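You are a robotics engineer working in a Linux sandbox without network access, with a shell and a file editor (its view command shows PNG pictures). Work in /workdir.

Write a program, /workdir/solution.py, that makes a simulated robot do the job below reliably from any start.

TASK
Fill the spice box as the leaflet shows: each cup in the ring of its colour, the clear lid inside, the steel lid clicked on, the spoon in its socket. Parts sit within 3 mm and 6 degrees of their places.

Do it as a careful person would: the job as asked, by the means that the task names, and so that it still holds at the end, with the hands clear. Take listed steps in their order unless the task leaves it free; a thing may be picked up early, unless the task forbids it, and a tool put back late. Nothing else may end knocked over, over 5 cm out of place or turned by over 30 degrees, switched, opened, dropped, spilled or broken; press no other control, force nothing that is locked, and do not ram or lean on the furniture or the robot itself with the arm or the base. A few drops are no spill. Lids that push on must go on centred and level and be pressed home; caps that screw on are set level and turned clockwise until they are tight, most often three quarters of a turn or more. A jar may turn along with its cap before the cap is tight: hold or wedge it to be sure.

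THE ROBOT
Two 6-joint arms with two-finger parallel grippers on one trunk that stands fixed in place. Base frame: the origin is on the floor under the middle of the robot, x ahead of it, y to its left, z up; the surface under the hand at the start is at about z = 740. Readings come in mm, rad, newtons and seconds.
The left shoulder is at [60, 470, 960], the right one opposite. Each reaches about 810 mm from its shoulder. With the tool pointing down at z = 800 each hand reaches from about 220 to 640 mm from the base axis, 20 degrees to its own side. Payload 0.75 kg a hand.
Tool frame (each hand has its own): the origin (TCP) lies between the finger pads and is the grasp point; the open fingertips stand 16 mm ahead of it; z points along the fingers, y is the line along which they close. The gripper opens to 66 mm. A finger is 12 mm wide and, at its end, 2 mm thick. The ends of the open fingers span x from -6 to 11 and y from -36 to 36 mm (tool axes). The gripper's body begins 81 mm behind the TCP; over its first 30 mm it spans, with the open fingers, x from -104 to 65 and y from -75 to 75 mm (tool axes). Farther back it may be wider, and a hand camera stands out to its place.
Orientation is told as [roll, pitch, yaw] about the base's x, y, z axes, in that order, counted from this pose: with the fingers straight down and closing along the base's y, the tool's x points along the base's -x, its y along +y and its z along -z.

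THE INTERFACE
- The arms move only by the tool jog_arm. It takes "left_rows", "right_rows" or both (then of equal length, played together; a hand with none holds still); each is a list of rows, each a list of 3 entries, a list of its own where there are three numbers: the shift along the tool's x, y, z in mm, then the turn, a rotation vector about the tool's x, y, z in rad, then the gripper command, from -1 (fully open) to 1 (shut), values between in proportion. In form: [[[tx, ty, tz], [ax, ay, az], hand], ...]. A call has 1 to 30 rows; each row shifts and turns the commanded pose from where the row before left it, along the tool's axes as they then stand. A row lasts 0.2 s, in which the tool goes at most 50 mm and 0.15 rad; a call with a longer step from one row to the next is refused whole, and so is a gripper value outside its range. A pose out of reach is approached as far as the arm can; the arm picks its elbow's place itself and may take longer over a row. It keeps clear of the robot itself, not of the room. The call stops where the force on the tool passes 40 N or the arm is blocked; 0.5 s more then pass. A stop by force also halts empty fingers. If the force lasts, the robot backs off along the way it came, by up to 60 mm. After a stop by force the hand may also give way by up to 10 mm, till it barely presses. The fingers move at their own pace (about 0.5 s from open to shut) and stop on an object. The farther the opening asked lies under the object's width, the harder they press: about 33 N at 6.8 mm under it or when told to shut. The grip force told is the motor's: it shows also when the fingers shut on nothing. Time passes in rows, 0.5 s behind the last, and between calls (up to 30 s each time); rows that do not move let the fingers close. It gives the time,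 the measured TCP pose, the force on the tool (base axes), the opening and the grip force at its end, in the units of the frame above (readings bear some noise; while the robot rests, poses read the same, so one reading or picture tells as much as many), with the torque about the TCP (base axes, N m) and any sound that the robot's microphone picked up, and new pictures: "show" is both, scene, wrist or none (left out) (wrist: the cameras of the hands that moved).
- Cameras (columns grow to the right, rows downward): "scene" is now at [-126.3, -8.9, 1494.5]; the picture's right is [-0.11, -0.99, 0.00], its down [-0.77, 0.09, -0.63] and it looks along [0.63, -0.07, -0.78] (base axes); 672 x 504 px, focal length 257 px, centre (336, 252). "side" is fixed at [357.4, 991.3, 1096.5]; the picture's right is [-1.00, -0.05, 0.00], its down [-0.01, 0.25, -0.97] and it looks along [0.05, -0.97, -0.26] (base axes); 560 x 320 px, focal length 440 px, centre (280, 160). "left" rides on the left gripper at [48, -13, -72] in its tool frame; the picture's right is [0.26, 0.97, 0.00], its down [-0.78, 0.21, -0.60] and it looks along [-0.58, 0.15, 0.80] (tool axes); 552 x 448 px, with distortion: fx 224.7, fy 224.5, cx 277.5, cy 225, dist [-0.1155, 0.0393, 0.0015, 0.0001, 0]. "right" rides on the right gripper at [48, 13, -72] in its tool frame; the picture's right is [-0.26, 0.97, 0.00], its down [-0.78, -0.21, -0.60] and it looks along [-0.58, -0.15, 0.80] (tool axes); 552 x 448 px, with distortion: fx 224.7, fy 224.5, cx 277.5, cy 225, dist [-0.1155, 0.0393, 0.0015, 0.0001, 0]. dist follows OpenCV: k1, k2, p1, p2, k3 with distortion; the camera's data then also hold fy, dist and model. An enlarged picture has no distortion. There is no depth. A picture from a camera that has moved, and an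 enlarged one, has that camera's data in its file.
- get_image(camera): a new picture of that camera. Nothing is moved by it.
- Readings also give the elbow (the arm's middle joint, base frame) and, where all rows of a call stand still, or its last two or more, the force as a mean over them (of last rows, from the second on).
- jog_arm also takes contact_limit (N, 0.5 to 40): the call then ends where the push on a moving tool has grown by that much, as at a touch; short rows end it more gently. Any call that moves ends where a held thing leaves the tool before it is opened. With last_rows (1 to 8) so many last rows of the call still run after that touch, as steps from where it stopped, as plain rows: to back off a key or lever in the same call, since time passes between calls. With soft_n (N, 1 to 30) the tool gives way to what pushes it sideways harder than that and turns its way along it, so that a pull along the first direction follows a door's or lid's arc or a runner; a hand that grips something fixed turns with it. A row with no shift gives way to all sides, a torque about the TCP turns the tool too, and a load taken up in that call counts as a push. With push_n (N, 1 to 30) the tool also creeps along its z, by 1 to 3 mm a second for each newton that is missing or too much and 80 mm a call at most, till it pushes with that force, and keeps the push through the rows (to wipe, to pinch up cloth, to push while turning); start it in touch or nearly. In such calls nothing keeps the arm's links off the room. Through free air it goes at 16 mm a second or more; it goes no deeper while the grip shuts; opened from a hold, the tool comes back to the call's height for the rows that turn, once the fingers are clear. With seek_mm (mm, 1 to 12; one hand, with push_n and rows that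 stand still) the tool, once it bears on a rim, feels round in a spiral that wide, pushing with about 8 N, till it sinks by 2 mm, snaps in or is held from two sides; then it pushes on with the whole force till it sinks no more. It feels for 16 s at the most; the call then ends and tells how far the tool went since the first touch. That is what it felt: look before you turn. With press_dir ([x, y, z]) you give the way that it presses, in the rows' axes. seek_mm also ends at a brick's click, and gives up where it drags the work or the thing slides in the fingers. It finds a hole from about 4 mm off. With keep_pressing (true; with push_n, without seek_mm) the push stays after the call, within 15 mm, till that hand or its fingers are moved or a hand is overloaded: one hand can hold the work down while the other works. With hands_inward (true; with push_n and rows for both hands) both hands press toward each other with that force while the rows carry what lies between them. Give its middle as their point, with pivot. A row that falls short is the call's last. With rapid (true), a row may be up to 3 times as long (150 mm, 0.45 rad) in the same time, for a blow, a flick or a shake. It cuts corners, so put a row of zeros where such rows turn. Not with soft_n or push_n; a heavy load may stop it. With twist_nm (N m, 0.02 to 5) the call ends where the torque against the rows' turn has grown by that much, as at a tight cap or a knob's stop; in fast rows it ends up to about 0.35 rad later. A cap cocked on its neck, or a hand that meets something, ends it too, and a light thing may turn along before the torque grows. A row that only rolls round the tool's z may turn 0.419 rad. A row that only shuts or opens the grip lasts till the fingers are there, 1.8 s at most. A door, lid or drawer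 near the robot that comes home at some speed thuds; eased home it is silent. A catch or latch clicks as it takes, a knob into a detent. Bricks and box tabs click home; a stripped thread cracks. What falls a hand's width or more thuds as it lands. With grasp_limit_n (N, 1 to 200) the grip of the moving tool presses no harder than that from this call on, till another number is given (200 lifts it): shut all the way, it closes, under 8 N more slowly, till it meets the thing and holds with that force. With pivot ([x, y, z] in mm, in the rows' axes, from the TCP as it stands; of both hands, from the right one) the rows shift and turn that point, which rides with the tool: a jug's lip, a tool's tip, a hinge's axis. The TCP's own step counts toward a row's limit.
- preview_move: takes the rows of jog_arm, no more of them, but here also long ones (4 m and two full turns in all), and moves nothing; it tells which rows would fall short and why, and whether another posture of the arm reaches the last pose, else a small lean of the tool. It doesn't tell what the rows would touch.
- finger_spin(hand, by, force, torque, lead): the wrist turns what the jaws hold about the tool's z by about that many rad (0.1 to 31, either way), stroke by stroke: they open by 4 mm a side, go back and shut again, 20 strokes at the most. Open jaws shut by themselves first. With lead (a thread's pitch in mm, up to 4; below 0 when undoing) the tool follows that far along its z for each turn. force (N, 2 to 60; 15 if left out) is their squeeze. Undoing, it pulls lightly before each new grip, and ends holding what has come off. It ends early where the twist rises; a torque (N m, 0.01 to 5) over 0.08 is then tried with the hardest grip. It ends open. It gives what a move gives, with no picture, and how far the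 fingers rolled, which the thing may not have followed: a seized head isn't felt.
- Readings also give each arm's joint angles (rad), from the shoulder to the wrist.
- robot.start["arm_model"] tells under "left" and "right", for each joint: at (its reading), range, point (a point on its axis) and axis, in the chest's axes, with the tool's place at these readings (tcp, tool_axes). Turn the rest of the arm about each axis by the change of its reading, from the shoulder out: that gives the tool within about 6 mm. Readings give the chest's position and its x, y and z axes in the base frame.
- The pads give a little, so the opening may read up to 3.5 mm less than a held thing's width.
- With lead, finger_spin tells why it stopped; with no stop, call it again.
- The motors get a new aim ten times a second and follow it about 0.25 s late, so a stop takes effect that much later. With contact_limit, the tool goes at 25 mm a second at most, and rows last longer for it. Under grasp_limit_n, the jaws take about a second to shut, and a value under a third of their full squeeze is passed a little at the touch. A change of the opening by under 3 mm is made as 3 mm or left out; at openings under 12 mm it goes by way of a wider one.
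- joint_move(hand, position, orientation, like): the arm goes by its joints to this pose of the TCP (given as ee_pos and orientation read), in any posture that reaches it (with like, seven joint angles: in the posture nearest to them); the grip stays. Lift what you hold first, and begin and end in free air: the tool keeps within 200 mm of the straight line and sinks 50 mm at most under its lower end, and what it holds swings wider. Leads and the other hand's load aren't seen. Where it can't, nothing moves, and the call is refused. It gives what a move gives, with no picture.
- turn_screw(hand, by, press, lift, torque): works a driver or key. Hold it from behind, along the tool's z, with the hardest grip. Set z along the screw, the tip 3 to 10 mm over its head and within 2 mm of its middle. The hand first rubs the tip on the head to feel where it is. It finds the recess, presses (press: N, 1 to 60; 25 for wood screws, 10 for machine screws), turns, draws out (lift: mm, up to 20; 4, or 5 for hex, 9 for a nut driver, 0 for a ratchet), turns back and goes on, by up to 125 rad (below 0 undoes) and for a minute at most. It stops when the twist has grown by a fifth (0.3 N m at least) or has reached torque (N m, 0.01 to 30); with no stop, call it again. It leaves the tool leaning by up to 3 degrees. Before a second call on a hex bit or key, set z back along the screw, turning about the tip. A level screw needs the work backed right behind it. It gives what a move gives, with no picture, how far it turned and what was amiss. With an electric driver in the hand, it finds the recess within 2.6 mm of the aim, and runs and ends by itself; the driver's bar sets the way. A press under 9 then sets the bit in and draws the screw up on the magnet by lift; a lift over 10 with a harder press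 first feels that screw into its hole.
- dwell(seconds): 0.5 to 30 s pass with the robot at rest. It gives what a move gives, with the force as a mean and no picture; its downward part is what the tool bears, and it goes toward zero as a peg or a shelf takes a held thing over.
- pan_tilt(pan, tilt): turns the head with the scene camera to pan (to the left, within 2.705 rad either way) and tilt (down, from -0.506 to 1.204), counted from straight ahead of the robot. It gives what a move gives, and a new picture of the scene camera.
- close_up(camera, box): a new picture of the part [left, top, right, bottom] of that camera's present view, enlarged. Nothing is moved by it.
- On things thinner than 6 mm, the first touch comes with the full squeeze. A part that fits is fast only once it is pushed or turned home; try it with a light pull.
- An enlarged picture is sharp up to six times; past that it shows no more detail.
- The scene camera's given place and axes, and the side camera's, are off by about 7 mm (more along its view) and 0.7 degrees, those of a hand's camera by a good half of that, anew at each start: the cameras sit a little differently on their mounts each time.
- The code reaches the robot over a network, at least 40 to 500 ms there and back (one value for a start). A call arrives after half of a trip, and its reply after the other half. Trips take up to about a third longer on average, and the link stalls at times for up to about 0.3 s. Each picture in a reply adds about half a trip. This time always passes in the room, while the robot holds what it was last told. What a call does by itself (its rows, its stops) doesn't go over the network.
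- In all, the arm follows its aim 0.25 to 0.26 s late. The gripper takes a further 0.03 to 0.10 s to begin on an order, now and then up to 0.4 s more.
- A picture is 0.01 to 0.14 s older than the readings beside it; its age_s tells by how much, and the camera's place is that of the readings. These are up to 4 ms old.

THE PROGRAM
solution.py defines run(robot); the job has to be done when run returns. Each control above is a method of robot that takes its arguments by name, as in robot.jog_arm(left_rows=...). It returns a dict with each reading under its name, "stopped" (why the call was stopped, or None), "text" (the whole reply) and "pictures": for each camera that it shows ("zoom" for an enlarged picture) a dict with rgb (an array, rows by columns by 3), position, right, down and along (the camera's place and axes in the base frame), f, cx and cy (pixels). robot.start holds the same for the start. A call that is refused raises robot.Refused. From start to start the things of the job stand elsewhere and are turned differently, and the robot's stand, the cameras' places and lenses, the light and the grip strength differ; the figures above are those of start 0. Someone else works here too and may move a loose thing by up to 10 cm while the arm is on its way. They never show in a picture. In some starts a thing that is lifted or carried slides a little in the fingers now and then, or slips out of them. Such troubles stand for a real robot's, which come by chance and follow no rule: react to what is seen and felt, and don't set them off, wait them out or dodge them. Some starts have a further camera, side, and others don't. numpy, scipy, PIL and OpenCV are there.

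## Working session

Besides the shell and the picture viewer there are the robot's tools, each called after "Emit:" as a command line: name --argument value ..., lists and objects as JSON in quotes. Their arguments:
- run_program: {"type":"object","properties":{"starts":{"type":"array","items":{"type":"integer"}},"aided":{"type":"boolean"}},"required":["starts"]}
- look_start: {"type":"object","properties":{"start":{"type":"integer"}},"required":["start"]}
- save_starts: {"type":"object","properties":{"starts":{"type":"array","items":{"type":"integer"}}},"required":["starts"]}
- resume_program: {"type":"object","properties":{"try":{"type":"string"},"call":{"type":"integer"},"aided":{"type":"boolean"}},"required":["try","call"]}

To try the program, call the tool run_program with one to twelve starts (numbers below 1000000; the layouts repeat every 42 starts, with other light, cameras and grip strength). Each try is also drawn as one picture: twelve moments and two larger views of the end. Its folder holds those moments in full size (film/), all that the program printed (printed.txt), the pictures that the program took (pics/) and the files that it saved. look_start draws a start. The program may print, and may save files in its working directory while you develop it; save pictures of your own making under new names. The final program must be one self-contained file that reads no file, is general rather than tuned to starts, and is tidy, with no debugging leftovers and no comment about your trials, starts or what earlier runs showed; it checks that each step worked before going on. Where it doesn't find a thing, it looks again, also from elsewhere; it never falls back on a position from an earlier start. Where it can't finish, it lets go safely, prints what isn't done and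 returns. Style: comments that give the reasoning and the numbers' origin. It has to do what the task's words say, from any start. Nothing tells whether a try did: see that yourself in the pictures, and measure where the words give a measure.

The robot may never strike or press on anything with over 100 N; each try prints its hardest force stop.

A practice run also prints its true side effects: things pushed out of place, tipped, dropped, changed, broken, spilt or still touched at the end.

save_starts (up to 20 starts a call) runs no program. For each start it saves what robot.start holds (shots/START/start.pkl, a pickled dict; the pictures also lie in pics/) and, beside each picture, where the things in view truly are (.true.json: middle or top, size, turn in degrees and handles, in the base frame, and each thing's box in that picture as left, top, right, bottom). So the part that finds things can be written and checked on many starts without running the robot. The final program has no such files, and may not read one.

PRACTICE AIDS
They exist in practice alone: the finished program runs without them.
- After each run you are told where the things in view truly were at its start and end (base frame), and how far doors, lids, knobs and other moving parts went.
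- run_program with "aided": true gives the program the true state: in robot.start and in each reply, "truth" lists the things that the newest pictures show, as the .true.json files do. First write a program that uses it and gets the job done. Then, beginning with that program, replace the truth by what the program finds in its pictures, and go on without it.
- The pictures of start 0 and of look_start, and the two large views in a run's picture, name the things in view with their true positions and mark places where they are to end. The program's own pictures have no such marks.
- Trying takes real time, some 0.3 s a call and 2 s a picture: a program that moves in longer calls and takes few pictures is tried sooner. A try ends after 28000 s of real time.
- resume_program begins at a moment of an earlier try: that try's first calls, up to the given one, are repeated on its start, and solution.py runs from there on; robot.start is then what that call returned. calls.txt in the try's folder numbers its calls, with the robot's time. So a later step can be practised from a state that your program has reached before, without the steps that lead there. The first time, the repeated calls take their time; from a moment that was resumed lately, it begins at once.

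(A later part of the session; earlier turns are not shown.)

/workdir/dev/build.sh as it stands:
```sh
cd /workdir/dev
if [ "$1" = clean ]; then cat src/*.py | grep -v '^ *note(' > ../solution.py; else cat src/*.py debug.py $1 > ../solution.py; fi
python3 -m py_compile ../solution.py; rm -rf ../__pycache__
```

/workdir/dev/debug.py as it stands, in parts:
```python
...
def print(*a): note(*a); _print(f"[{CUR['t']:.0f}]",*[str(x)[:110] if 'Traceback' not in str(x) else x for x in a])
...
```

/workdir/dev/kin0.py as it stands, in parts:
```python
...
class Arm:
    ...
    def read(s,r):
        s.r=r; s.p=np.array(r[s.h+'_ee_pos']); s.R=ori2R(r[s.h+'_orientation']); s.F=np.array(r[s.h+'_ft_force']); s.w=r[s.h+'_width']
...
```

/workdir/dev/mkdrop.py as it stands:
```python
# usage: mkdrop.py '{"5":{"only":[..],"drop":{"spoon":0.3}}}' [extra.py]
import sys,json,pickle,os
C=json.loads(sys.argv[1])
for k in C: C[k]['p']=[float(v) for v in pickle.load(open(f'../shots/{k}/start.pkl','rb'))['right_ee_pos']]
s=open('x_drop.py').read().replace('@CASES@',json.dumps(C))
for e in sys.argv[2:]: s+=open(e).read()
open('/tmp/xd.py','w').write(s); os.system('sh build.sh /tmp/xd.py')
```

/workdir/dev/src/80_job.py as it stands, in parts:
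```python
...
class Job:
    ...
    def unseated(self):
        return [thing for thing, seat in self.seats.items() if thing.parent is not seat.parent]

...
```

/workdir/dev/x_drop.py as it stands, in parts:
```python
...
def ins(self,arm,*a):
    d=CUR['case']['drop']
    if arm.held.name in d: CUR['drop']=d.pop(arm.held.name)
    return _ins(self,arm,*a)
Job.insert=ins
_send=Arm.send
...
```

```bash
cd /workdir/dev; python3 - <<'EOF'
s=open('x_drop.py').read()
s=s.replace("""    if arm.held.name in d: CUR['drop']=d.pop(arm.held.name)
""","""    if arm.held.name in d: CUR['drop']=d.pop(arm.held.name)
    elif CUR['case'].get('stop')==arm.held.name: print('STOP: has it again'); raise KeyboardInterrupt
""")
s+="""
_do=Job.do
def do(self):
    try: return _do(self)
    except KeyboardInterrupt: return self.unseated()
Job.do=do
"""
open('x_drop.py','w').write(s)
EOF
python3 mkdrop.py '{"0":{"only":["holder"],"drop":{"holder":0.15}},"3":{"only":["holder"],"drop":{"holder":0.3}},"8":{"only":["holder"],"drop":{"holder":0.15}},"14":{"only":["holder"],"drop":{"holder":0.7}},"5":{"only":["steel lid"],"drop":{"steel lid":0.15}},"11":{"only":["steel lid"],"drop":{"steel lid":0.3}},"13":{"only":["steel lid"],"drop":{"steel lid":0.7}},"9":{"only":["clear lid"],"drop":{"clear lid":0.2},"stop":"clear lid"},"16":{"only":["clear lid"],"drop":{"clear lid":0.4},"stop":"clear lid"},"17":{"only":["clear lid"],"drop":{"clear lid":0.7},"stop":"clear lid"},"10":{"only":["holder","salt","fennel"],"drop":{"fennel":0.92}},"2":{"only":["holder","salt"],"drop":{"salt":0.8}}}'
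```

```text
(no output)
```

Emit:
run_program --starts '[0,3,8,14,5,11,13,9,16,17,10,2]' --aided true

```text
start 0: the program ran to its end; ended at 178 s after 90 calls; force stops 0; side effects: none; picture: runs/022_start0/film.png
truly, at the start (base frame, mm): spice box middle [490.0, 18.0, 768.0], turned -90.0 degrees; cup holder middle [533.0, -332.0, 759.0], turned -87.0 degrees; salt cup middle [401.0, -227.0, 770.0], turned -87.0 degrees; turmeric cup middle [309.0, -391.0, 770.0], turned -176.0 degrees; mustard seed cup middle [480.0, -190.0, 770.0], turned 95.0 degrees; fennel cup middle [394.0, -304.0, 770.0], turned -87.0 degrees; chilli powder cup middle [562.0, -145.0, 770.0], turned -87.0 degrees; cumin cup middle [390.0, -135.0, 770.0], turned -38.0 degrees; rock salt cup middle [300.0, -35.0, 761.0], turned -112.0 degrees; clear inner lid middle [373.0, 235.0, 759.0], turned -83.0 degrees; spice spoon middle [312.0, -151.0, 791.0], turned -87.0 degrees; spice box lid middle [505.0, 378.0, 774.0], turned -83.0 degrees; spice board middle [453.0, -270.0, 755.0], turned -87.0 degrees; lid board middle [442.0, 310.0, 744.0], turned -83.0 degrees
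truly, at the end (base frame, mm): spice box middle [438.0, -6.0, 768.0], turned -92.0 degrees; cup holder middle [439.0, 7.0, 755.0], turned -92.0 degrees; salt cup middle [401.0, -227.0, 770.0], turned -87.0 degrees; turmeric cup middle [309.0, -391.0, 770.0], turned -176.0 degrees; mustard seed cup middle [480.0, -190.0, 770.0], turned 95.0 degrees; fennel cup middle [394.0, -304.0, 770.0], turned -87.0 degrees; chilli powder cup middle [562.0, -145.0, 770.0], turned -87.0 degrees; cumin cup middle [390.0, -135.0, 770.0], turned -38.0 degrees; rock salt cup middle [300.0, -35.0, 761.0], turned -112.0 degrees; clear inner lid middle [373.0, 235.0, 759.0], turned -83.0 degrees; spice spoon middle [312.0, -151.0, 791.0], turned -87.0 degrees; spice box lid middle [505.0, 378.0, 774.0], turned -83.0 degrees; lid board middle [442.0, 310.0, 744.0], turned -83.0 degrees; spice board middle [453.0, -270.0, 755.0], turned -87.0 degrees; yellow t-shirt middle [633.0, -591.0, 772.0], its own corners (two of the hem, then the upper outer ends) [[554.0, -595.0, 741.0], [626.0, -587.0, 741.0], [682.0, -689.0, 741.0], [578.0, -514.0, 741.0]], the middle of its top edge [717.0, -614.0, 745.0], 21% lying open; blue napkin middle [642.0, 618.0, 765.0], its own corners [[600.0, 626.0, 741.0], [638.0, 728.0, 741.0], [592.0, 637.0, 789.0], [707.0, 494.0, 743.0]], 21% lying open
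[122] Trouble: let go for practice.
[174] The spice box is filled and closed, and the spoon is in its socket.
[174] END hold1y0 salt237 fenn350 must167 chil241 turm365 rock91 cumi172 clea240 stee379 spoo133y5

start 3: the program ran to its end; ended at 159 s after 78 calls; force stops 0; side effects: none; picture: runs/022_start3/film.png
truly, at the start (base frame, mm): spice box middle [490.0, -32.0, 768.0], turned -90.0 degrees; cup holder middle [553.0, -416.0, 759.0], turned -49.0 degrees; salt cup middle [402.0, -285.0, 770.0], turned -93.0 degrees; turmeric cup middle [340.0, -457.0, 770.0], turned 146.0 degrees; mustard seed cup middle [293.0, -93.0, 761.0], turned -62.0 degrees; fennel cup middle [387.0, -374.0, 770.0], turned -142.0 degrees; chilli powder cup middle [586.0, -234.0, 770.0], turned 62.0 degrees; cumin cup middle [289.0, -281.0, 770.0], turned 142.0 degrees; rock salt cup middle [497.0, -237.0, 770.0], turned 98.0 degrees; clear inner lid middle [362.0, 187.0, 759.0], turned -92.0 degrees; spice spoon middle [322.0, -201.0, 791.0], turned -93.0 degrees; spice box lid middle [514.0, 308.0, 774.0], turned -92.0 degrees; spice board middle [450.0, -333.0, 755.0], turned -93.0 degrees; lid board middle [442.0, 250.0, 744.0], turned -92.0 degrees
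truly, at the end (base frame, mm): spice box middle [473.0, -40.0, 768.0], turned -93.0 degrees; cup holder middle [475.0, -27.0, 755.0], turned -94.0 degrees; salt cup middle [402.0, -285.0, 770.0], turned -93.0 degrees; turmeric cup middle [340.0, -457.0, 770.0], turned 146.0 degrees; mustard seed cup middle [293.0, -93.0, 761.0], turned -62.0 degrees; fennel cup middle [387.0, -374.0, 770.0], turned -142.0 degrees; chilli powder cup middle [586.0, -234.0, 770.0], turned 62.0 degrees; cumin cup middle [289.0, -281.0, 770.0], turned 142.0 degrees; rock salt cup middle [497.0, -237.0, 770.0], turned 98.0 degrees; clear inner lid middle [362.0, 187.0, 759.0], turned -92.0 degrees; spice spoon middle [322.0, -201.0, 791.0], turned -93.0 degrees; spice box lid middle [514.0, 308.0, 774.0], turned -92.0 degrees; spice board middle [450.0, -333.0, 755.0], turned -93.0 degrees; lid board middle [442.0, 250.0, 744.0], turned -92.0 degrees; blue napkin middle [642.0, 568.0, 765.0], its own corners [[600.0, 576.0, 741.0], [638.0, 678.0, 741.0], [592.0, 587.0, 789.0], [707.0, 444.0, 743.0]], 21% lying open; yellow t-shirt middle [633.0, -641.0, 772.0], its own corners (two of the hem, then the upper outer ends) [[554.0, -645.0, 741.0], [626.0, -637.0, 741.0], [682.0, -739.0, 741.0], [578.0, -564.0, 741.0]], the middle of its top edge [717.0, -664.0, 745.0], 21% lying open
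[103] Trouble: let go for practice.
[156] The spice box is filled and closed, and the spoon is in its socket.
[156] END hold1y-1 salt268 fenn397 must230 chil285 turm396 rock199 cumi316 clea245 stee340 spoo161y0

start 8: the program ran to its end; ended at 201 s after 81 calls; force stops 0; side effects: none; picture: runs/022_start8/film.png
truly, at the start (base frame, mm): spice box middle [490.0, 18.0, 768.0], turned -90.0 degrees; cup holder middle [581.0, -369.0, 755.0], turned -159.0 degrees; salt cup middle [448.0, -218.0, 770.0], turned -161.0 degrees; turmeric cup middle [420.0, -405.0, 770.0], turned 105.0 degrees; mustard seed cup middle [469.0, -126.0, 770.0], turned -47.0 degrees; fennel cup middle [384.0, -343.0, 770.0], turned -94.0 degrees; chilli powder cup middle [600.0, -126.0, 770.0], turned 143.0 degrees; cumin cup middle [324.0, -201.0, 770.0], turned -75.0 degrees; rock salt cup middle [315.0, -27.0, 761.0], turned -118.0 degrees; clear inner lid middle [386.0, 233.0, 759.0], turned -84.0 degrees; spice spoon middle [315.0, -140.0, 791.0], turned -90.0 degrees; spice box lid middle [520.0, 374.0, 774.0], turned -84.0 degrees; spice board middle [450.0, -265.0, 755.0], turned -90.0 degrees; lid board middle [456.0, 306.0, 744.0], turned -84.0 degrees
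truly, at the end (base frame, mm): spice box middle [431.0, -2.0, 768.0], turned -92.0 degrees; cup holder middle [430.0, 10.0, 755.0], turned -92.0 degrees; salt cup middle [448.0, -218.0, 770.0], turned -161.0 degrees; turmeric cup middle [419.0, -405.0, 770.0], turned 105.0 degrees; mustard seed cup middle [469.0, -126.0, 770.0], turned -47.0 degrees; fennel cup middle [383.0, -343.0, 770.0], turned -94.0 degrees; chilli powder cup middle [600.0, -126.0, 770.0], turned 143.0 degrees; cumin cup middle [324.0, -201.0, 770.0], turned -75.0 degrees; rock salt cup middle [315.0, -27.0, 761.0], turned -118.0 degrees; clear inner lid middle [386.0, 233.0, 759.0], turned -84.0 degrees; spice spoon middle [315.0, -140.0, 791.0], turned -90.0 degrees; spice box lid middle [520.0, 374.0, 774.0], turned -84.0 degrees; lid board middle [456.0, 306.0, 744.0], turned -84.0 degrees; spice board middle [449.0, -265.0, 755.0], turned -90.0 degrees; yellow t-shirt middle [633.0, -591.0, 772.0], its own corners (two of the hem, then the upper outer ends) [[554.0, -595.0, 741.0], [626.0, -587.0, 741.0], [682.0, -689.0, 741.0], [578.0, -514.0, 741.0]], the middle of its top edge [717.0, -614.0, 745.0], 21% lying open; blue napkin middle [642.0, 618.0, 765.0], its own corners [[600.0, 626.0, 741.0], [638.0, 728.0, 741.0], [592.0, 637.0, 789.0], [707.0, 494.0, 743.0]], 21% lying open
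[129] Trouble: let go for practice.
[196] The spice box is filled and closed, and the spoon is in its socket.
[196] END hold2y0 salt230 fenn393 must108 chil255 turm360 rock68 cumi249 clea230 stee376 spoo121y2

start 14: the program ran to its end; ended at 311 s after 106 calls; force stops 0; side effects: none; picture: runs/022_start14/film.png
truly, at the start (base frame, mm): spice box middle [503.0, 27.0, 768.0], turned -88.0 degrees; cup holder middle [575.0, -337.0, 759.0], turned -92.0 degrees; salt cup middle [400.0, -220.0, 770.0], turned -90.0 degrees; turmeric cup middle [299.0, -355.0, 770.0], turned -85.0 degrees; mustard seed cup middle [409.0, -144.0, 770.0], turned 53.0 degrees; fennel cup middle [390.0, -297.0, 770.0], turned -90.0 degrees; chilli powder cup middle [598.0, -164.0, 770.0], turned 174.0 degrees; cumin cup middle [334.0, -224.0, 770.0], turned 128.0 degrees; rock salt cup middle [321.0, -47.0, 761.0], turned 101.0 degrees; clear inner lid middle [379.0, 238.0, 759.0], turned -88.0 degrees; spice spoon middle [315.0, -140.0, 791.0], turned -90.0 degrees; spice box lid middle [522.0, 370.0, 774.0], turned -88.0 degrees; lid board middle [454.0, 307.0, 744.0], turned -88.0 degrees; spice board middle [450.0, -265.0, 755.0], turned -90.0 degrees
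truly, at the end (base frame, mm): spice box middle [421.0, 3.0, 768.0], turned -90.0 degrees; cup holder middle [421.0, 15.0, 755.0], turned -90.0 degrees; salt cup middle [400.0, -220.0, 770.0], turned -90.0 degrees; turmeric cup middle [299.0, -355.0, 770.0], turned -85.0 degrees; mustard seed cup middle [408.0, -146.0, 770.0], turned 52.0 degrees; fennel cup middle [390.0, -297.0, 770.0], turned -90.0 degrees; chilli powder cup middle [600.0, -165.0, 770.0], turned 176.0 degrees; cumin cup middle [334.0, -224.0, 770.0], turned 128.0 degrees; rock salt cup middle [512.0, -197.0, 770.0], turned 37.0 degrees; clear inner lid middle [379.0, 238.0, 759.0], turned -88.0 degrees; spice spoon middle [315.0, -140.0, 791.0], turned -90.0 degrees; spice box lid middle [522.0, 370.0, 774.0], turned -88.0 degrees; lid board middle [454.0, 307.0, 744.0], turned -88.0 degrees; spice board middle [450.0, -265.0, 755.0], turned -90.0 degrees; yellow t-shirt middle [633.0, -591.0, 772.0], its own corners (two of the hem, then the upper outer ends) [[554.0, -595.0, 741.0], [626.0, -587.0, 741.0], [682.0, -689.0, 741.0], [578.0, -514.0, 741.0]], the middle of its top edge [717.0, -614.0, 745.0], 21% lying open; blue napkin middle [642.0, 618.0, 765.0], its own corners [[600.0, 626.0, 741.0], [638.0, 728.0, 741.0], [592.0, 637.0, 789.0], [707.0, 494.0, 743.0]], 21% lying open
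[148] Trouble: let go for practice.
[305] The spice box is filled and closed, and the spoon is in its socket.
[305] END hold1y0 salt237 fenn350 must147 chil297 turm338 rock232 cumi271 clea229 stee370 spoo117y0

start 5: the program ran to its end; ended at 224 s after 105 calls; force stops 0; side effects: none; picture: runs/022_start5/film.png
truly, at the start (base frame, mm): spice box middle [473.0, 74.0, 768.0], turned -89.0 degrees; cup holder middle [575.0, -291.0, 756.0], turned 169.0 degrees; salt cup middle [400.0, -170.0, 770.0], turned -90.0 degrees; turmeric cup middle [293.0, -321.0, 770.0], turned -130.0 degrees; mustard seed cup middle [480.0, -95.0, 770.0], turned -90.0 degrees; fennel cup middle [423.0, -318.0, 770.0], turned 78.0 degrees; chilli powder cup middle [599.0, -74.0, 770.0], turned 115.0 degrees; cumin cup middle [322.0, -154.0, 770.0], turned -15.0 degrees; rock salt cup middle [298.0, 33.0, 761.0], turned 85.0 degrees; clear inner lid middle [354.0, 285.0, 759.0], turned -91.0 degrees; spice spoon middle [314.0, -90.0, 791.0], turned -90.0 degrees; spice box lid middle [505.0, 408.0, 774.0], turned -91.0 degrees; spice board middle [450.0, -215.0, 755.0], turned -90.0 degrees; lid board middle [433.0, 349.0, 744.0], turned -91.0 degrees
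truly, at the end (base frame, mm): spice box middle [332.0, 51.0, 768.0], turned -89.0 degrees; cup holder middle [575.0, -291.0, 756.0], turned 169.0 degrees; salt cup middle [400.0, -170.0, 770.0], turned -90.0 degrees; turmeric cup middle [293.0, -321.0, 770.0], turned -131.0 degrees; mustard seed cup middle [480.0, -95.0, 770.0], turned -90.0 degrees; fennel cup middle [423.0, -318.0, 770.0], turned 78.0 degrees; chilli powder cup middle [599.0, -74.0, 770.0], turned 115.0 degrees; cumin cup middle [322.0, -154.0, 770.0], turned -15.0 degrees; rock salt cup middle [345.0, -255.0, 770.0], turned 55.0 degrees; clear inner lid middle [354.0, 285.0, 759.0], turned -91.0 degrees; spice spoon middle [315.0, -90.0, 791.0], turned -90.0 degrees; spice box lid middle [332.0, 64.0, 813.0], turned -134.0 degrees; lid board middle [433.0, 349.0, 744.0], turned -91.0 degrees; yellow t-shirt middle [633.0, -541.0, 772.0], its own corners (two of the hem, then the upper outer ends) [[554.0, -545.0, 741.0], [626.0, -537.0, 741.0], [682.0, -639.0, 741.0], [578.0, -464.0, 741.0]], the middle of its top edge [717.0, -564.0, 745.0], 21% lying open; spice board middle [450.0, -215.0, 755.0], turned -90.0 degrees; blue napkin middle [642.0, 668.0, 765.0], its own corners [[600.0, 676.0, 741.0], [638.0, 778.0, 741.0], [592.0, 687.0, 789.0], [707.0, 544.0, 743.0]], 21% lying open
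[168] Trouble: let go for practice.
[220] The spice box is filled and closed, and the spoon is in its socket.
[220] END hold430y-102t5 salt244 fenn413 must165 chil331 turm331 rock297 cumi248 clea225 stee0 spoo51y-1

start 11: the program ran to its end; ended at 234 s after 100 calls; force stops 0; side effects: none; picture: runs/022_start11/film.png
truly, at the start (base frame, mm): spice box middle [490.0, 18.0, 768.0], turned -90.0 degrees; cup holder middle [533.0, -338.0, 759.0], turned -92.0 degrees; salt cup middle [410.0, -223.0, 770.0], turned -92.0 degrees; turmeric cup middle [310.0, -312.0, 770.0], turned -92.0 degrees; mustard seed cup middle [476.0, -189.0, 770.0], turned -120.0 degrees; fennel cup middle [398.0, -300.0, 770.0], turned -92.0 degrees; chilli powder cup middle [582.0, -212.0, 770.0], turned -163.0 degrees; cumin cup middle [347.0, -199.0, 770.0], turned -96.0 degrees; rock salt cup middle [282.0, -67.0, 761.0], turned -70.0 degrees; clear inner lid middle [355.0, 230.0, 759.0], turned -89.0 degrees; spice spoon middle [328.0, -140.0, 791.0], turned -92.0 degrees; spice box lid middle [502.0, 358.0, 774.0], turned -89.0 degrees; spice board middle [459.0, -270.0, 755.0], turned -92.0 degrees; lid board middle [433.0, 297.0, 744.0], turned -89.0 degrees
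truly, at the end (base frame, mm): spice box middle [426.0, 1.0, 768.0], turned -90.0 degrees; cup holder middle [533.0, -338.0, 759.0], turned -92.0 degrees; salt cup middle [410.0, -223.0, 770.0], turned -92.0 degrees; turmeric cup middle [310.0, -312.0, 770.0], turned -92.0 degrees; mustard seed cup middle [476.0, -189.0, 770.0], turned -120.0 degrees; fennel cup middle [398.0, -300.0, 770.0], turned -92.0 degrees; chilli powder cup middle [582.0, -212.0, 770.0], turned -163.0 degrees; cumin cup middle [347.0, -199.0, 770.0], turned -96.0 degrees; rock salt cup middle [282.0, -67.0, 761.0], turned -70.0 degrees; clear inner lid middle [355.0, 230.0, 759.0], turned -89.0 degrees; spice spoon middle [328.0, -140.0, 791.0], turned -92.0 degrees; spice box lid middle [426.0, 14.0, 813.0], turned -136.0 degrees; lid board middle [433.0, 297.0, 744.0], turned -89.0 degrees; spice board middle [459.0, -270.0, 755.0], turned -92.0 degrees; yellow t-shirt middle [633.0, -591.0, 772.0], its own corners (two of the hem, then the upper outer ends) [[554.0, -595.0, 741.0], [626.0, -587.0, 741.0], [682.0, -689.0, 741.0], [578.0, -514.0, 741.0]], the middle of its top edge [717.0, -614.0, 745.0], 21% lying open; blue napkin middle [642.0, 618.0, 765.0], its own corners [[600.0, 626.0, 741.0], [638.0, 728.0, 741.0], [592.0, 637.0, 789.0], [707.0, 494.0, 743.0]], 21% lying open
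[112] Trouble: let go for practice.
[155] Trouble: stopped in row 4 (left hand): the held thing left the tool.
[229] The spice box is filled and closed, and the spoon is in its socket.
[229] END hold368y-2 salt238 fenn350 must175 chil322 turm294 rock109 cumi243 clea231 stee0 spoo109y-2

start 13: the program ran to its end; ended at 161 s after 76 calls; force stops 0; side effects: none; picture: runs/022_start13/film.png
truly, at the start (base frame, mm): spice box middle [498.0, -78.0, 768.0], turned -96.0 degrees; cup holder middle [516.0, -433.0, 759.0], turned -90.0 degrees; salt cup middle [388.0, -323.0, 770.0], turned -90.0 degrees; turmeric cup middle [309.0, -406.0, 770.0], turned -89.0 degrees; mustard seed cup middle [465.0, -307.0, 770.0], turned 16.0 degrees; fennel cup middle [379.0, -400.0, 770.0], turned -90.0 degrees; chilli powder cup middle [553.0, -232.0, 770.0], turned 0.0 degrees; cumin cup middle [289.0, -160.0, 761.0], turned -58.0 degrees; rock salt cup middle [288.0, -332.0, 770.0], turned -39.0 degrees; clear inner lid middle [378.0, 157.0, 759.0], turned -94.0 degrees; spice spoon middle [303.0, -243.0, 791.0], turned -90.0 degrees; spice box lid middle [534.0, 272.0, 774.0], turned -94.0 degrees; lid board middle [460.0, 217.0, 744.0], turned -94.0 degrees; spice board middle [439.0, -368.0, 755.0], turned -90.0 degrees
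truly, at the end (base frame, mm): spice box middle [473.0, -48.0, 768.0], turned -94.0 degrees; cup holder middle [516.0, -433.0, 759.0], turned -90.0 degrees; salt cup middle [388.0, -323.0, 770.0], turned -90.0 degrees; turmeric cup middle [309.0, -406.0, 770.0], turned -89.0 degrees; mustard seed cup middle [465.0, -307.0, 770.0], turned 16.0 degrees; fennel cup middle [379.0, -400.0, 770.0], turned -90.0 degrees; chilli powder cup middle [553.0, -232.0, 770.0], turned 0.0 degrees; cumin cup middle [289.0, -160.0, 761.0], turned -58.0 degrees; rock salt cup middle [288.0, -332.0, 770.0], turned -39.0 degrees; clear inner lid middle [378.0, 157.0, 759.0], turned -94.0 degrees; spice spoon middle [303.0, -243.0, 791.0], turned -90.0 degrees; spice box lid middle [474.0, -35.0, 813.0], turned 143.0 degrees; spice board middle [439.0, -368.0, 755.0], turned -90.0 degrees; blue napkin middle [642.0, 518.0, 765.0], its own corners [[600.0, 526.0, 741.0], [638.0, 628.0, 741.0], [592.0, 537.0, 789.0], [707.0, 394.0, 743.0]], 21% lying open; lid board middle [460.0, 217.0, 744.0], turned -94.0 degrees; yellow t-shirt middle [633.0, -691.0, 772.0], its own corners (two of the hem, then the upper outer ends) [[554.0, -695.0, 741.0], [626.0, -687.0, 741.0], [682.0, -789.0, 741.0], [578.0, -614.0, 741.0]], the middle of its top edge [717.0, -714.0, 745.0], 21% lying open
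[98] Trouble: let go for practice.
[158] The spice box is filled and closed, and the spoon is in its socket.
[158] END hold400y4 salt301 fenn416 must247 chil264 turm354 rock304 cumi209 clea218 stee0 spoo193y4

start 9: the program ran to its end; ended at 136 s after 68 calls; force stops 0; side effects: dabba inner is still touched; picture: runs/022_start9/film.png
truly, at the start (base frame, mm): spice box middle [502.0, 16.0, 768.0], turned -92.0 degrees; cup holder middle [570.0, -370.0, 756.0], turned -73.0 degrees; salt cup middle [391.0, -225.0, 770.0], turned -162.0 degrees; turmeric cup middle [322.0, -365.0, 770.0], turned -45.0 degrees; mustard seed cup middle [386.0, -133.0, 770.0], turned 93.0 degrees; fennel cup middle [390.0, -297.0, 770.0], turned -90.0 degrees; chilli powder cup middle [595.0, -214.0, 770.0], turned 32.0 degrees; cumin cup middle [321.0, -46.0, 761.0], turned -66.0 degrees; rock salt cup middle [475.0, -210.0, 770.0], turned 168.0 degrees; clear inner lid middle [371.0, 231.0, 759.0], turned -91.0 degrees; spice spoon middle [315.0, -140.0, 791.0], turned -90.0 degrees; spice box lid middle [522.0, 353.0, 774.0], turned -91.0 degrees; spice board middle [450.0, -265.0, 755.0], turned -90.0 degrees; lid board middle [450.0, 295.0, 744.0], turned -91.0 degrees
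truly, at the end (base frame, mm): spice box middle [438.0, -3.0, 768.0], turned -87.0 degrees; cup holder middle [570.0, -370.0, 756.0], turned -73.0 degrees; salt cup middle [391.0, -225.0, 770.0], turned -162.0 degrees; turmeric cup middle [322.0, -365.0, 770.0], turned -45.0 degrees; mustard seed cup middle [386.0, -133.0, 770.0], turned 93.0 degrees; fennel cup middle [390.0, -297.0, 770.0], turned -90.0 degrees; chilli powder cup middle [595.0, -214.0, 770.0], turned 32.0 degrees; cumin cup middle [321.0, -46.0, 761.0], turned -66.0 degrees; rock salt cup middle [475.0, -210.0, 770.0], turned 168.0 degrees; clear inner lid middle [372.0, 232.0, 789.0], turned -91.0 degrees; spice spoon middle [315.0, -140.0, 791.0], turned -90.0 degrees; spice box lid middle [522.0, 353.0, 774.0], turned -91.0 degrees; lid board middle [450.0, 295.0, 744.0], turned -91.0 degrees; spice board middle [450.0, -265.0, 755.0], turned -90.0 degrees; yellow t-shirt middle [633.0, -590.0, 772.0], its own corners (two of the hem, then the upper outer ends) [[554.0, -595.0, 741.0], [626.0, -587.0, 741.0], [682.0, -689.0, 741.0], [579.0, -513.0, 741.0]], the middle of its top edge [717.0, -613.0, 745.0], 21% lying open; spice box leaflet middle [793.0, 68.0, 873.0], turned -95.0 degrees
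[110] Trouble: let go for practice.
[135] STOP: has it again
[135] Not in place: clear lid.
[135] END hold402y14t5 salt240 fenn350 must155 chil323 turm340 rock208 cumi105 clea232 stee355 spoo135y-3

start 16: the program ran to its end; ended at 167 s after 83 calls; force stops 0; side effects: dabba inner is still touched; picture: runs/022_start16/film.png
truly, at the start (base frame, mm): spice box middle [590.0, 18.0, 768.0], turned -90.0 degrees; cup holder middle [638.0, -370.0, 756.0], turned 86.0 degrees; salt cup middle [495.0, -219.0, 770.0], turned -90.0 degrees; turmeric cup middle [411.0, -402.0, 770.0], turned 74.0 degrees; mustard seed cup middle [416.0, -216.0, 770.0], turned -177.0 degrees; fennel cup middle [485.0, -296.0, 770.0], turned -90.0 degrees; chilli powder cup middle [659.0, -143.0, 770.0], turned -90.0 degrees; cumin cup middle [592.0, -204.0, 770.0], turned -180.0 degrees; rock salt cup middle [560.0, -143.0, 770.0], turned -162.0 degrees; clear inner lid middle [472.0, 251.0, 759.0], turned -96.0 degrees; spice spoon middle [409.0, -140.0, 791.0], turned -90.0 degrees; spice box lid middle [633.0, 360.0, 774.0], turned -96.0 degrees; spice board middle [545.0, -264.0, 755.0], turned -90.0 degrees; lid board middle [557.0, 308.0, 744.0], turned -96.0 degrees
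truly, at the end (base frame, mm): spice box middle [438.0, -6.0, 768.0], turned -90.0 degrees; cup holder middle [638.0, -370.0, 756.0], turned 86.0 degrees; salt cup middle [495.0, -219.0, 770.0], turned -90.0 degrees; turmeric cup middle [411.0, -402.0, 770.0], turned 74.0 degrees; mustard seed cup middle [416.0, -216.0, 770.0], turned -177.0 degrees; fennel cup middle [485.0, -296.0, 770.0], turned -90.0 degrees; chilli powder cup middle [659.0, -143.0, 770.0], turned -90.0 degrees; cumin cup middle [592.0, -204.0, 770.0], turned -180.0 degrees; rock salt cup middle [560.0, -143.0, 770.0], turned -162.0 degrees; clear inner lid middle [461.0, 196.0, 779.0], turned -101.0 degrees; spice spoon middle [409.0, -140.0, 791.0], turned -90.0 degrees; spice box lid middle [633.0, 360.0, 774.0], turned -96.0 degrees; lid board middle [557.0, 308.0, 744.0], turned -96.0 degrees; spice board middle [545.0, -264.0, 755.0], turned -90.0 degrees; spice box leaflet middle [876.0, 78.0, 873.0], turned -88.0 degrees
[141] Trouble: let go for practice.
[166] STOP: has it again
[166] Not in place: clear lid.
[166] END hold427y176t5 salt233 fenn331 must207 chil302 turm354 rock210 cumi313 clea191 stee405 spoo50y0

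start 17: the program ran to its end; ended at 179 s after 89 calls; force stops 0; side effects: dabba inner is still touched; picture: runs/022_start17/film.png
truly, at the start (base frame, mm): spice box middle [475.0, 72.0, 768.0], turned -86.0 degrees; cup holder middle [556.0, -310.0, 759.0], turned 108.0 degrees; salt cup middle [398.0, -176.0, 770.0], turned -89.0 degrees; turmeric cup middle [395.0, -366.0, 770.0], turned 63.0 degrees; mustard seed cup middle [322.0, -6.0, 761.0], turned -91.0 degrees; fennel cup middle [398.0, -236.0, 770.0], turned -172.0 degrees; chilli powder cup middle [559.0, -138.0, 770.0], turned -104.0 degrees; cumin cup middle [331.0, -187.0, 770.0], turned 44.0 degrees; rock salt cup middle [463.0, -100.0, 770.0], turned 177.0 degrees; clear inner lid middle [354.0, 310.0, 759.0], turned -94.0 degrees; spice spoon middle [311.0, -97.0, 791.0], turned -89.0 degrees; spice box lid middle [511.0, 425.0, 774.0], turned -94.0 degrees; spice board middle [449.0, -220.0, 755.0], turned -89.0 degrees; lid board middle [437.0, 370.0, 744.0], turned -94.0 degrees; spice box leaflet middle [786.0, 51.0, 873.0], turned -78.0 degrees; yellow t-shirt middle [633.0, -541.0, 772.0], its own corners (two of the hem, then the upper outer ends) [[554.0, -545.0, 741.0], [626.0, -537.0, 741.0], [682.0, -639.0, 741.0], [578.0, -464.0, 741.0]], the middle of its top edge [717.0, -564.0, 745.0], 21% lying open
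truly, at the end (base frame, mm): spice box middle [331.0, 46.0, 768.0], turned -85.0 degrees; cup holder middle [556.0, -310.0, 759.0], turned 108.0 degrees; salt cup middle [398.0, -176.0, 770.0], turned -89.0 degrees; turmeric cup middle [395.0, -366.0, 770.0], turned 63.0 degrees; mustard seed cup middle [312.0, -308.0, 770.0], turned -136.0 degrees; fennel cup middle [398.0, -236.0, 770.0], turned -172.0 degrees; chilli powder cup middle [559.0, -138.0, 770.0], turned -104.0 degrees; cumin cup middle [331.0, -187.0, 770.0], turned 44.0 degrees; rock salt cup middle [463.0, -100.0, 770.0], turned 177.0 degrees; clear inner lid middle [344.0, 200.0, 816.0], turned -106.0 degrees; spice spoon middle [311.0, -97.0, 791.0], turned -89.0 degrees; spice box lid middle [511.0, 425.0, 774.0], turned -94.0 degrees; lid board middle [437.0, 370.0, 744.0], turned -94.0 degrees; yellow t-shirt middle [633.0, -541.0, 772.0], its own corners (two of the hem, then the upper outer ends) [[554.0, -545.0, 741.0], [626.0, -537.0, 741.0], [682.0, -639.0, 741.0], [578.0, -464.0, 741.0]], the middle of its top edge [717.0, -564.0, 745.0], 21% lying open; spice board middle [449.0, -220.0, 755.0], turned -89.0 degrees
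[145] Trouble: let go for practice.
[179] STOP: has it again
[179] Not in place: clear lid.
[179] END hold433y-167 salt245 fenn328 must350 chil344 turm374 rock219 cumi275 clea143t20 stee410 spoo57y-4

start 10: the program ran to its end; ended at 2293 s after 697 calls; force stops 0; side effects: none; picture: runs/022_start10/film.png
truly, at the start (base frame, mm): spice box middle [484.0, 30.0, 768.0], turned -91.0 degrees; cup holder middle [538.0, -340.0, 759.0], turned 84.0 degrees; salt cup middle [386.0, -224.0, 770.0], turned -87.0 degrees; turmeric cup middle [304.0, -378.0, 770.0], turned -66.0 degrees; mustard seed cup middle [424.0, -149.0, 770.0], turned -65.0 degrees; fennel cup middle [380.0, -302.0, 770.0], turned -87.0 degrees; chilli powder cup middle [578.0, -192.0, 770.0], turned 109.0 degrees; cumin cup middle [304.0, -49.0, 761.0], turned 125.0 degrees; rock salt cup middle [338.0, -162.0, 770.0], turned 12.0 degrees; clear inner lid middle [364.0, 254.0, 759.0], turned -91.0 degrees; spice spoon middle [297.0, -149.0, 791.0], turned -87.0 degrees; spice box lid middle [514.0, 378.0, 774.0], turned -91.0 degrees; spice board middle [438.0, -267.0, 755.0], turned -87.0 degrees; lid board middle [443.0, 319.0, 744.0], turned -91.0 degrees
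truly, at the end (base frame, mm): spice box middle [436.0, 2.0, 768.0], turned -92.0 degrees; cup holder middle [437.0, 16.0, 755.0], turned -93.0 degrees; salt cup middle [439.0, 16.0, 766.0], turned -105.0 degrees; turmeric cup middle [304.0, -378.0, 770.0], turned -66.0 degrees; mustard seed cup middle [424.0, -149.0, 770.0], turned -65.0 degrees; fennel cup middle [432.0, -40.0, 778.0], turned -102.0 degrees; chilli powder cup middle [578.0, -192.0, 770.0], turned 109.0 degrees; cumin cup middle [304.0, -49.0, 761.0], turned 125.0 degrees; rock salt cup middle [338.0, -162.0, 770.0], turned 12.0 degrees; clear inner lid middle [364.0, 254.0, 759.0], turned -91.0 degrees; spice spoon middle [297.0, -149.0, 791.0], turned -87.0 degrees; spice box lid middle [514.0, 378.0, 774.0], turned -91.0 degrees; lid board middle [443.0, 319.0, 744.0], turned -91.0 degrees; spice board middle [439.0, -267.0, 755.0], turned -87.0 degrees; yellow t-shirt middle [633.0, -590.0, 770.0], its own corners (two of the hem, then the upper outer ends) [[554.0, -595.0, 741.0], [626.0, -587.0, 741.0], [682.0, -689.0, 741.0], [578.0, -513.0, 741.0]], the middle of its top edge [717.0, -614.0, 745.0], 21% lying open; blue napkin middle [641.0, 618.0, 765.0], its own corners [[600.0, 626.0, 741.0], [638.0, 728.0, 741.0], [592.0, 637.0, 789.0], [707.0, 494.0, 743.0]], 21% lying open
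[185] Trouble: let go for practice.
[584] Trouble: the fennel is nowhere to be seen.
[823] Trouble: the right hand does not see the fennel where it should be.
[845] Trouble: the right hand does not see the fennel where it should be.
[866] Trouble: the right hand does not see the fennel where it should be.
[1171] Trouble: no hand can bring the fennel nearer to its place.
[1506] Trouble: the fennel is nowhere to be seen.
[1900] Trouble: the fennel is nowhere to be seen.
[2293] Trouble: the fennel is nowhere to be seen.
[2293] Not in place: fennel.
[2293] END hold1y-1 salt3 fenn98t60 must147 chil298 turm361 rock159 cumi127 clea253 stee373 spoo147y5

start 2: the program ran to its end; ended at 901 s after 248 calls; force stops 0; side effects: none; picture: runs/022_start2/film.png
truly, at the start (base frame, mm): spice box middle [536.0, -31.0, 768.0], turned -85.0 degrees; cup holder middle [627.0, -357.0, 756.0], turned 178.0 degrees; salt cup middle [450.0, -270.0, 770.0], turned -90.0 degrees; turmeric cup middle [383.0, -420.0, 770.0], turned -117.0 degrees; mustard seed cup middle [530.0, -195.0, 770.0], turned -90.0 degrees; fennel cup middle [483.0, -369.0, 770.0], turned 177.0 degrees; chilli powder cup middle [639.0, -190.0, 770.0], turned -10.0 degrees; cumin cup middle [370.0, -251.0, 770.0], turned 114.0 degrees; rock salt cup middle [346.0, -93.0, 761.0], turned 177.0 degrees; clear inner lid middle [403.0, 196.0, 759.0], turned -87.0 degrees; spice spoon middle [365.0, -190.0, 791.0], turned -90.0 degrees; spice box lid middle [545.0, 329.0, 774.0], turned -87.0 degrees; spice board middle [500.0, -315.0, 755.0], turned -90.0 degrees; lid board middle [478.0, 265.0, 744.0], turned -87.0 degrees
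truly, at the end (base frame, mm): spice box middle [476.0, -42.0, 768.0], turned -86.0 degrees; cup holder middle [475.0, -28.0, 755.0], turned -85.0 degrees; salt cup middle [480.0, -79.0, 776.0], turned -32.0 degrees; turmeric cup middle [383.0, -420.0, 770.0], turned -117.0 degrees; mustard seed cup middle [530.0, -195.0, 770.0], turned -90.0 degrees; fennel cup middle [483.0, -369.0, 770.0], turned 176.0 degrees; chilli powder cup middle [639.0, -190.0, 770.0], turned -10.0 degrees; cumin cup middle [370.0, -251.0, 770.0], turned 114.0 degrees; rock salt cup middle [346.0, -93.0, 761.0], turned 177.0 degrees; clear inner lid middle [403.0, 196.0, 759.0], turned -87.0 degrees; spice spoon middle [365.0, -190.0, 791.0], turned -90.0 degrees; spice box lid middle [545.0, 329.0, 774.0], turned -87.0 degrees; spice board middle [500.0, -315.0, 755.0], turned -90.0 degrees; lid board middle [478.0, 265.0, 744.0], turned -87.0 degrees; blue napkin middle [692.0, 568.0, 765.0], its own corners [[650.0, 576.0, 741.0], [688.0, 678.0, 741.0], [642.0, 587.0, 789.0], [757.0, 444.0, 743.0]], 21% lying open; yellow t-shirt middle [683.0, -641.0, 772.0], its own corners (two of the hem, then the upper outer ends) [[604.0, -645.0, 741.0], [676.0, -637.0, 741.0], [732.0, -739.0, 741.0], [628.0, -564.0, 741.0]], the middle of its top edge [767.0, -664.0, 745.0], 21% lying open
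[143] Trouble: let go for practice.
[428] Trouble: the left hand does not see the salt where it should be.
[606] Trouble: the right hand does not see the salt where it should be.
[724] Trouble: no hand can bring the salt nearer to its place.
[724] Trouble: no hand can bring the salt nearer to its place.
[724] Trouble: no hand can bring the salt nearer to its place.
[724] Trouble: no hand can bring the salt nearer to its place.
[724] Trouble: no hand can bring the salt nearer to its place.
[724] Trouble: no hand can bring the salt nearer to its place.
[724] Not in place: salt.
[724] END hold1y1 salt51t33 fenn373 must142 chil274 turm349 rock89 cumi253 clea239 stee367 spoo130y-4
```

```bash
cd /workdir/runs; for s in 2 10; do echo == $s; grep -v "unseen\|hunt .* False" 022_start$s/log.txt | awk '/DROPPED/{p=1} p' | grep -v " [rl] \(holder\|box\|steel\|clear\|left\|right\)" | cut -c1-200 | head -28; done; cd ../dev; cat mont.py | head -20
```

```text
== 2
[143] DROPPED salt [469.5 -52.8 848.6]
[143] Trouble: let go for practice.
[143] 
[143] > recover call 79
[148] survey salt:?T[480 -79 776]e[-10  26  53]t1/33
[350] > calibrate left call 139
[368]   find salt loose 0.61 0.61 [270.1 421.9 774.8] 90.50
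[368]   find salt loose 0.61 0.61 [270.1 382.1 764.8] 90.58
[368]   find salt loose 0.70 0.70 [270.  533.6 777. ] 90.60
[368] hunt left salt fallen True
[418] plan salt 29.12 left 44.00
[418] > pick salt call 162
[428] v98 l salt  False 0.18/0.25  124 [ 3.4  1.3 -4.5 -0.3  0.6 -0. ] T[480 -79 776]e[-212  619   -7]t91/33
[428] Trouble: the left hand does not see the salt where it should be.
[428] 
[428] > recover call 165
[439] v101 s salt  False 0.20/0.20  80 [ 9.4 -6.3 11.6  0.  -0.7 -0.3] T[480 -79 776]e[-212  619   -7]t91/33
[439] survey salt:?T[480 -79 776]e[-212  619   -7]t91/33
[556]   find salt loose 0.71 0.71 [511.  -10.2 794.9] 33.05
[556] hunt right salt fallen True
[594] plan salt 11.83 right 18.00
[594] > pick salt call 205
[600] v133 r salt  True 0.35/0.60 MOVED 106 [  9.2   8.2 -26.5 -12.5  -6.7  -6.2] T[480 -79 776]e[36 80 -1]t25/33
[606] v134 r salt  False 0.35/0.42  211 [-2.2 -0.2 -2.2  0.8 -0.1  0.1] T[480 -79 776]e[36 80 -1]t25/33
[606] Trouble: the right hand does not see the salt where it should be.
[606] 
[606] > recover call 209
[613] survey salt:?T[480 -79 776]e[36 80 -1]t25/33
== 10
[185] DROPPED fennel [468.   13.8 848.5]
[185] Trouble: let go for practice.
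[185] 
[185] > recover call 103
[190] survey fennel:?T[432 -40 778]e[37 55 49]t1/60
[424] > calibrate left call 163
[584] Trouble: the fennel is nowhere to be seen.
[584] 
[584] > recover call 214
[584] survey left board:[446 317 739]y-1T[443 319 744]e[ 3 -2 -1]y-0@-1 steel lid:[517 376 749]T[514 378 774]e[ 3 -2  0] fennel:?T[432 -40 778]e[37 55 49]t1/60
[759]   find fennel loose 0.61 0.61 [ 646.  -533.2  759.9] 59.22
[759] hunt right fennel fallen True
[814] plan fennel 18.14 right 25.00
[814] > pick fennel call 272
[823] v186 r fennel  False 0.30/0.35  108 [ 2.2 -6.4 -4.1 -0.6 -0.5 -1.3] T[432 -40 778]e[ 214 -493  -15]t59/60
[823] Trouble: the right hand does not see the fennel where it should be.
[823] 
[823] > recover call 275
[833] survey fennel:[ 663 -526  752]t59T[432 -40 778]e[ 214 -493  -15]t59/60
[833] plan fennel 18.14 right 25.00
[833] > pick fennel call 281
[845] v190 r fennel  False 0.29/0.34  115 [ 1.5 -7.  -1.6 -0.5 -0.4 -1.1] T[432 -40 778]e[ 214 -493  -15]t59/60
[845] Trouble: the right hand does not see the fennel where it should be.
[845] 
[845] > recover call 284
[855] survey
[855] plan fennel 18.14 right 25.00
[855] > pick fennel call 290
import sys
from PIL import Image, ImageDraw
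# usage: mont.py out cols scale files...
out,cols,sc=sys.argv[1],int(sys.argv[2]),float(sys.argv[3]); fs=sys.argv[4:]
ims=[Image.open(f).convert('RGB') for f in fs]
w=int(max(i.width for i in ims)*sc); h=int(max(i.height for i in ims)*sc)
o=Image.new('RGB',(w*cols,h*((len(ims)+cols-1)//cols)))
for k,im in enumerate(ims):
    im=im.resize((int(im.width*sc),int(im.height*sc)),Image.LANCZOS); ImageDraw.Draw(im).text((3,3),fs[k].split('/')[-1],fill=(255,255,0))
    o.paste(im,((k%cols)*w,(k//cols)*h))
o.save(out)
```

```bash
cd /workdir/dev; rm -f m.png; python3 - <<'EOF'
from PIL import Image
import glob
for s in (2,10):
    print(sorted(glob.glob(f'../runs/022_start{s}/film/*'))[-3:])
import re
for s,t in ((2,148),(10,190)):
    L=open(f'../runs/022_start{s}/log.txt').read().split('DROPPED')[0]
    n=max(int(x) for x in re.findall(r' v(\d+) ',L)); print(s,n)
    im=Image.open(f'../runs/022_start{s}/v{n+2:03d}.jpg'); im.crop((200,120,520,400)).resize((640,560),Image.LANCZOS).save(f'/tmp/c{s}.png')
EOF
python3 mont.py m.png 2 0.9 /tmp/c2.png /tmp/c10.png
```

```text
['../runs/022_start2/film/09_586s.png', '../runs/022_start2/film/10_719s.png', '../runs/022_start2/film/11_901s.png']
['../runs/022_start10/film/09_1827s.png', '../runs/022_start10/film/10_2141s.png', '../runs/022_start10/film/11_2293s.png']
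2 26
10 34
```

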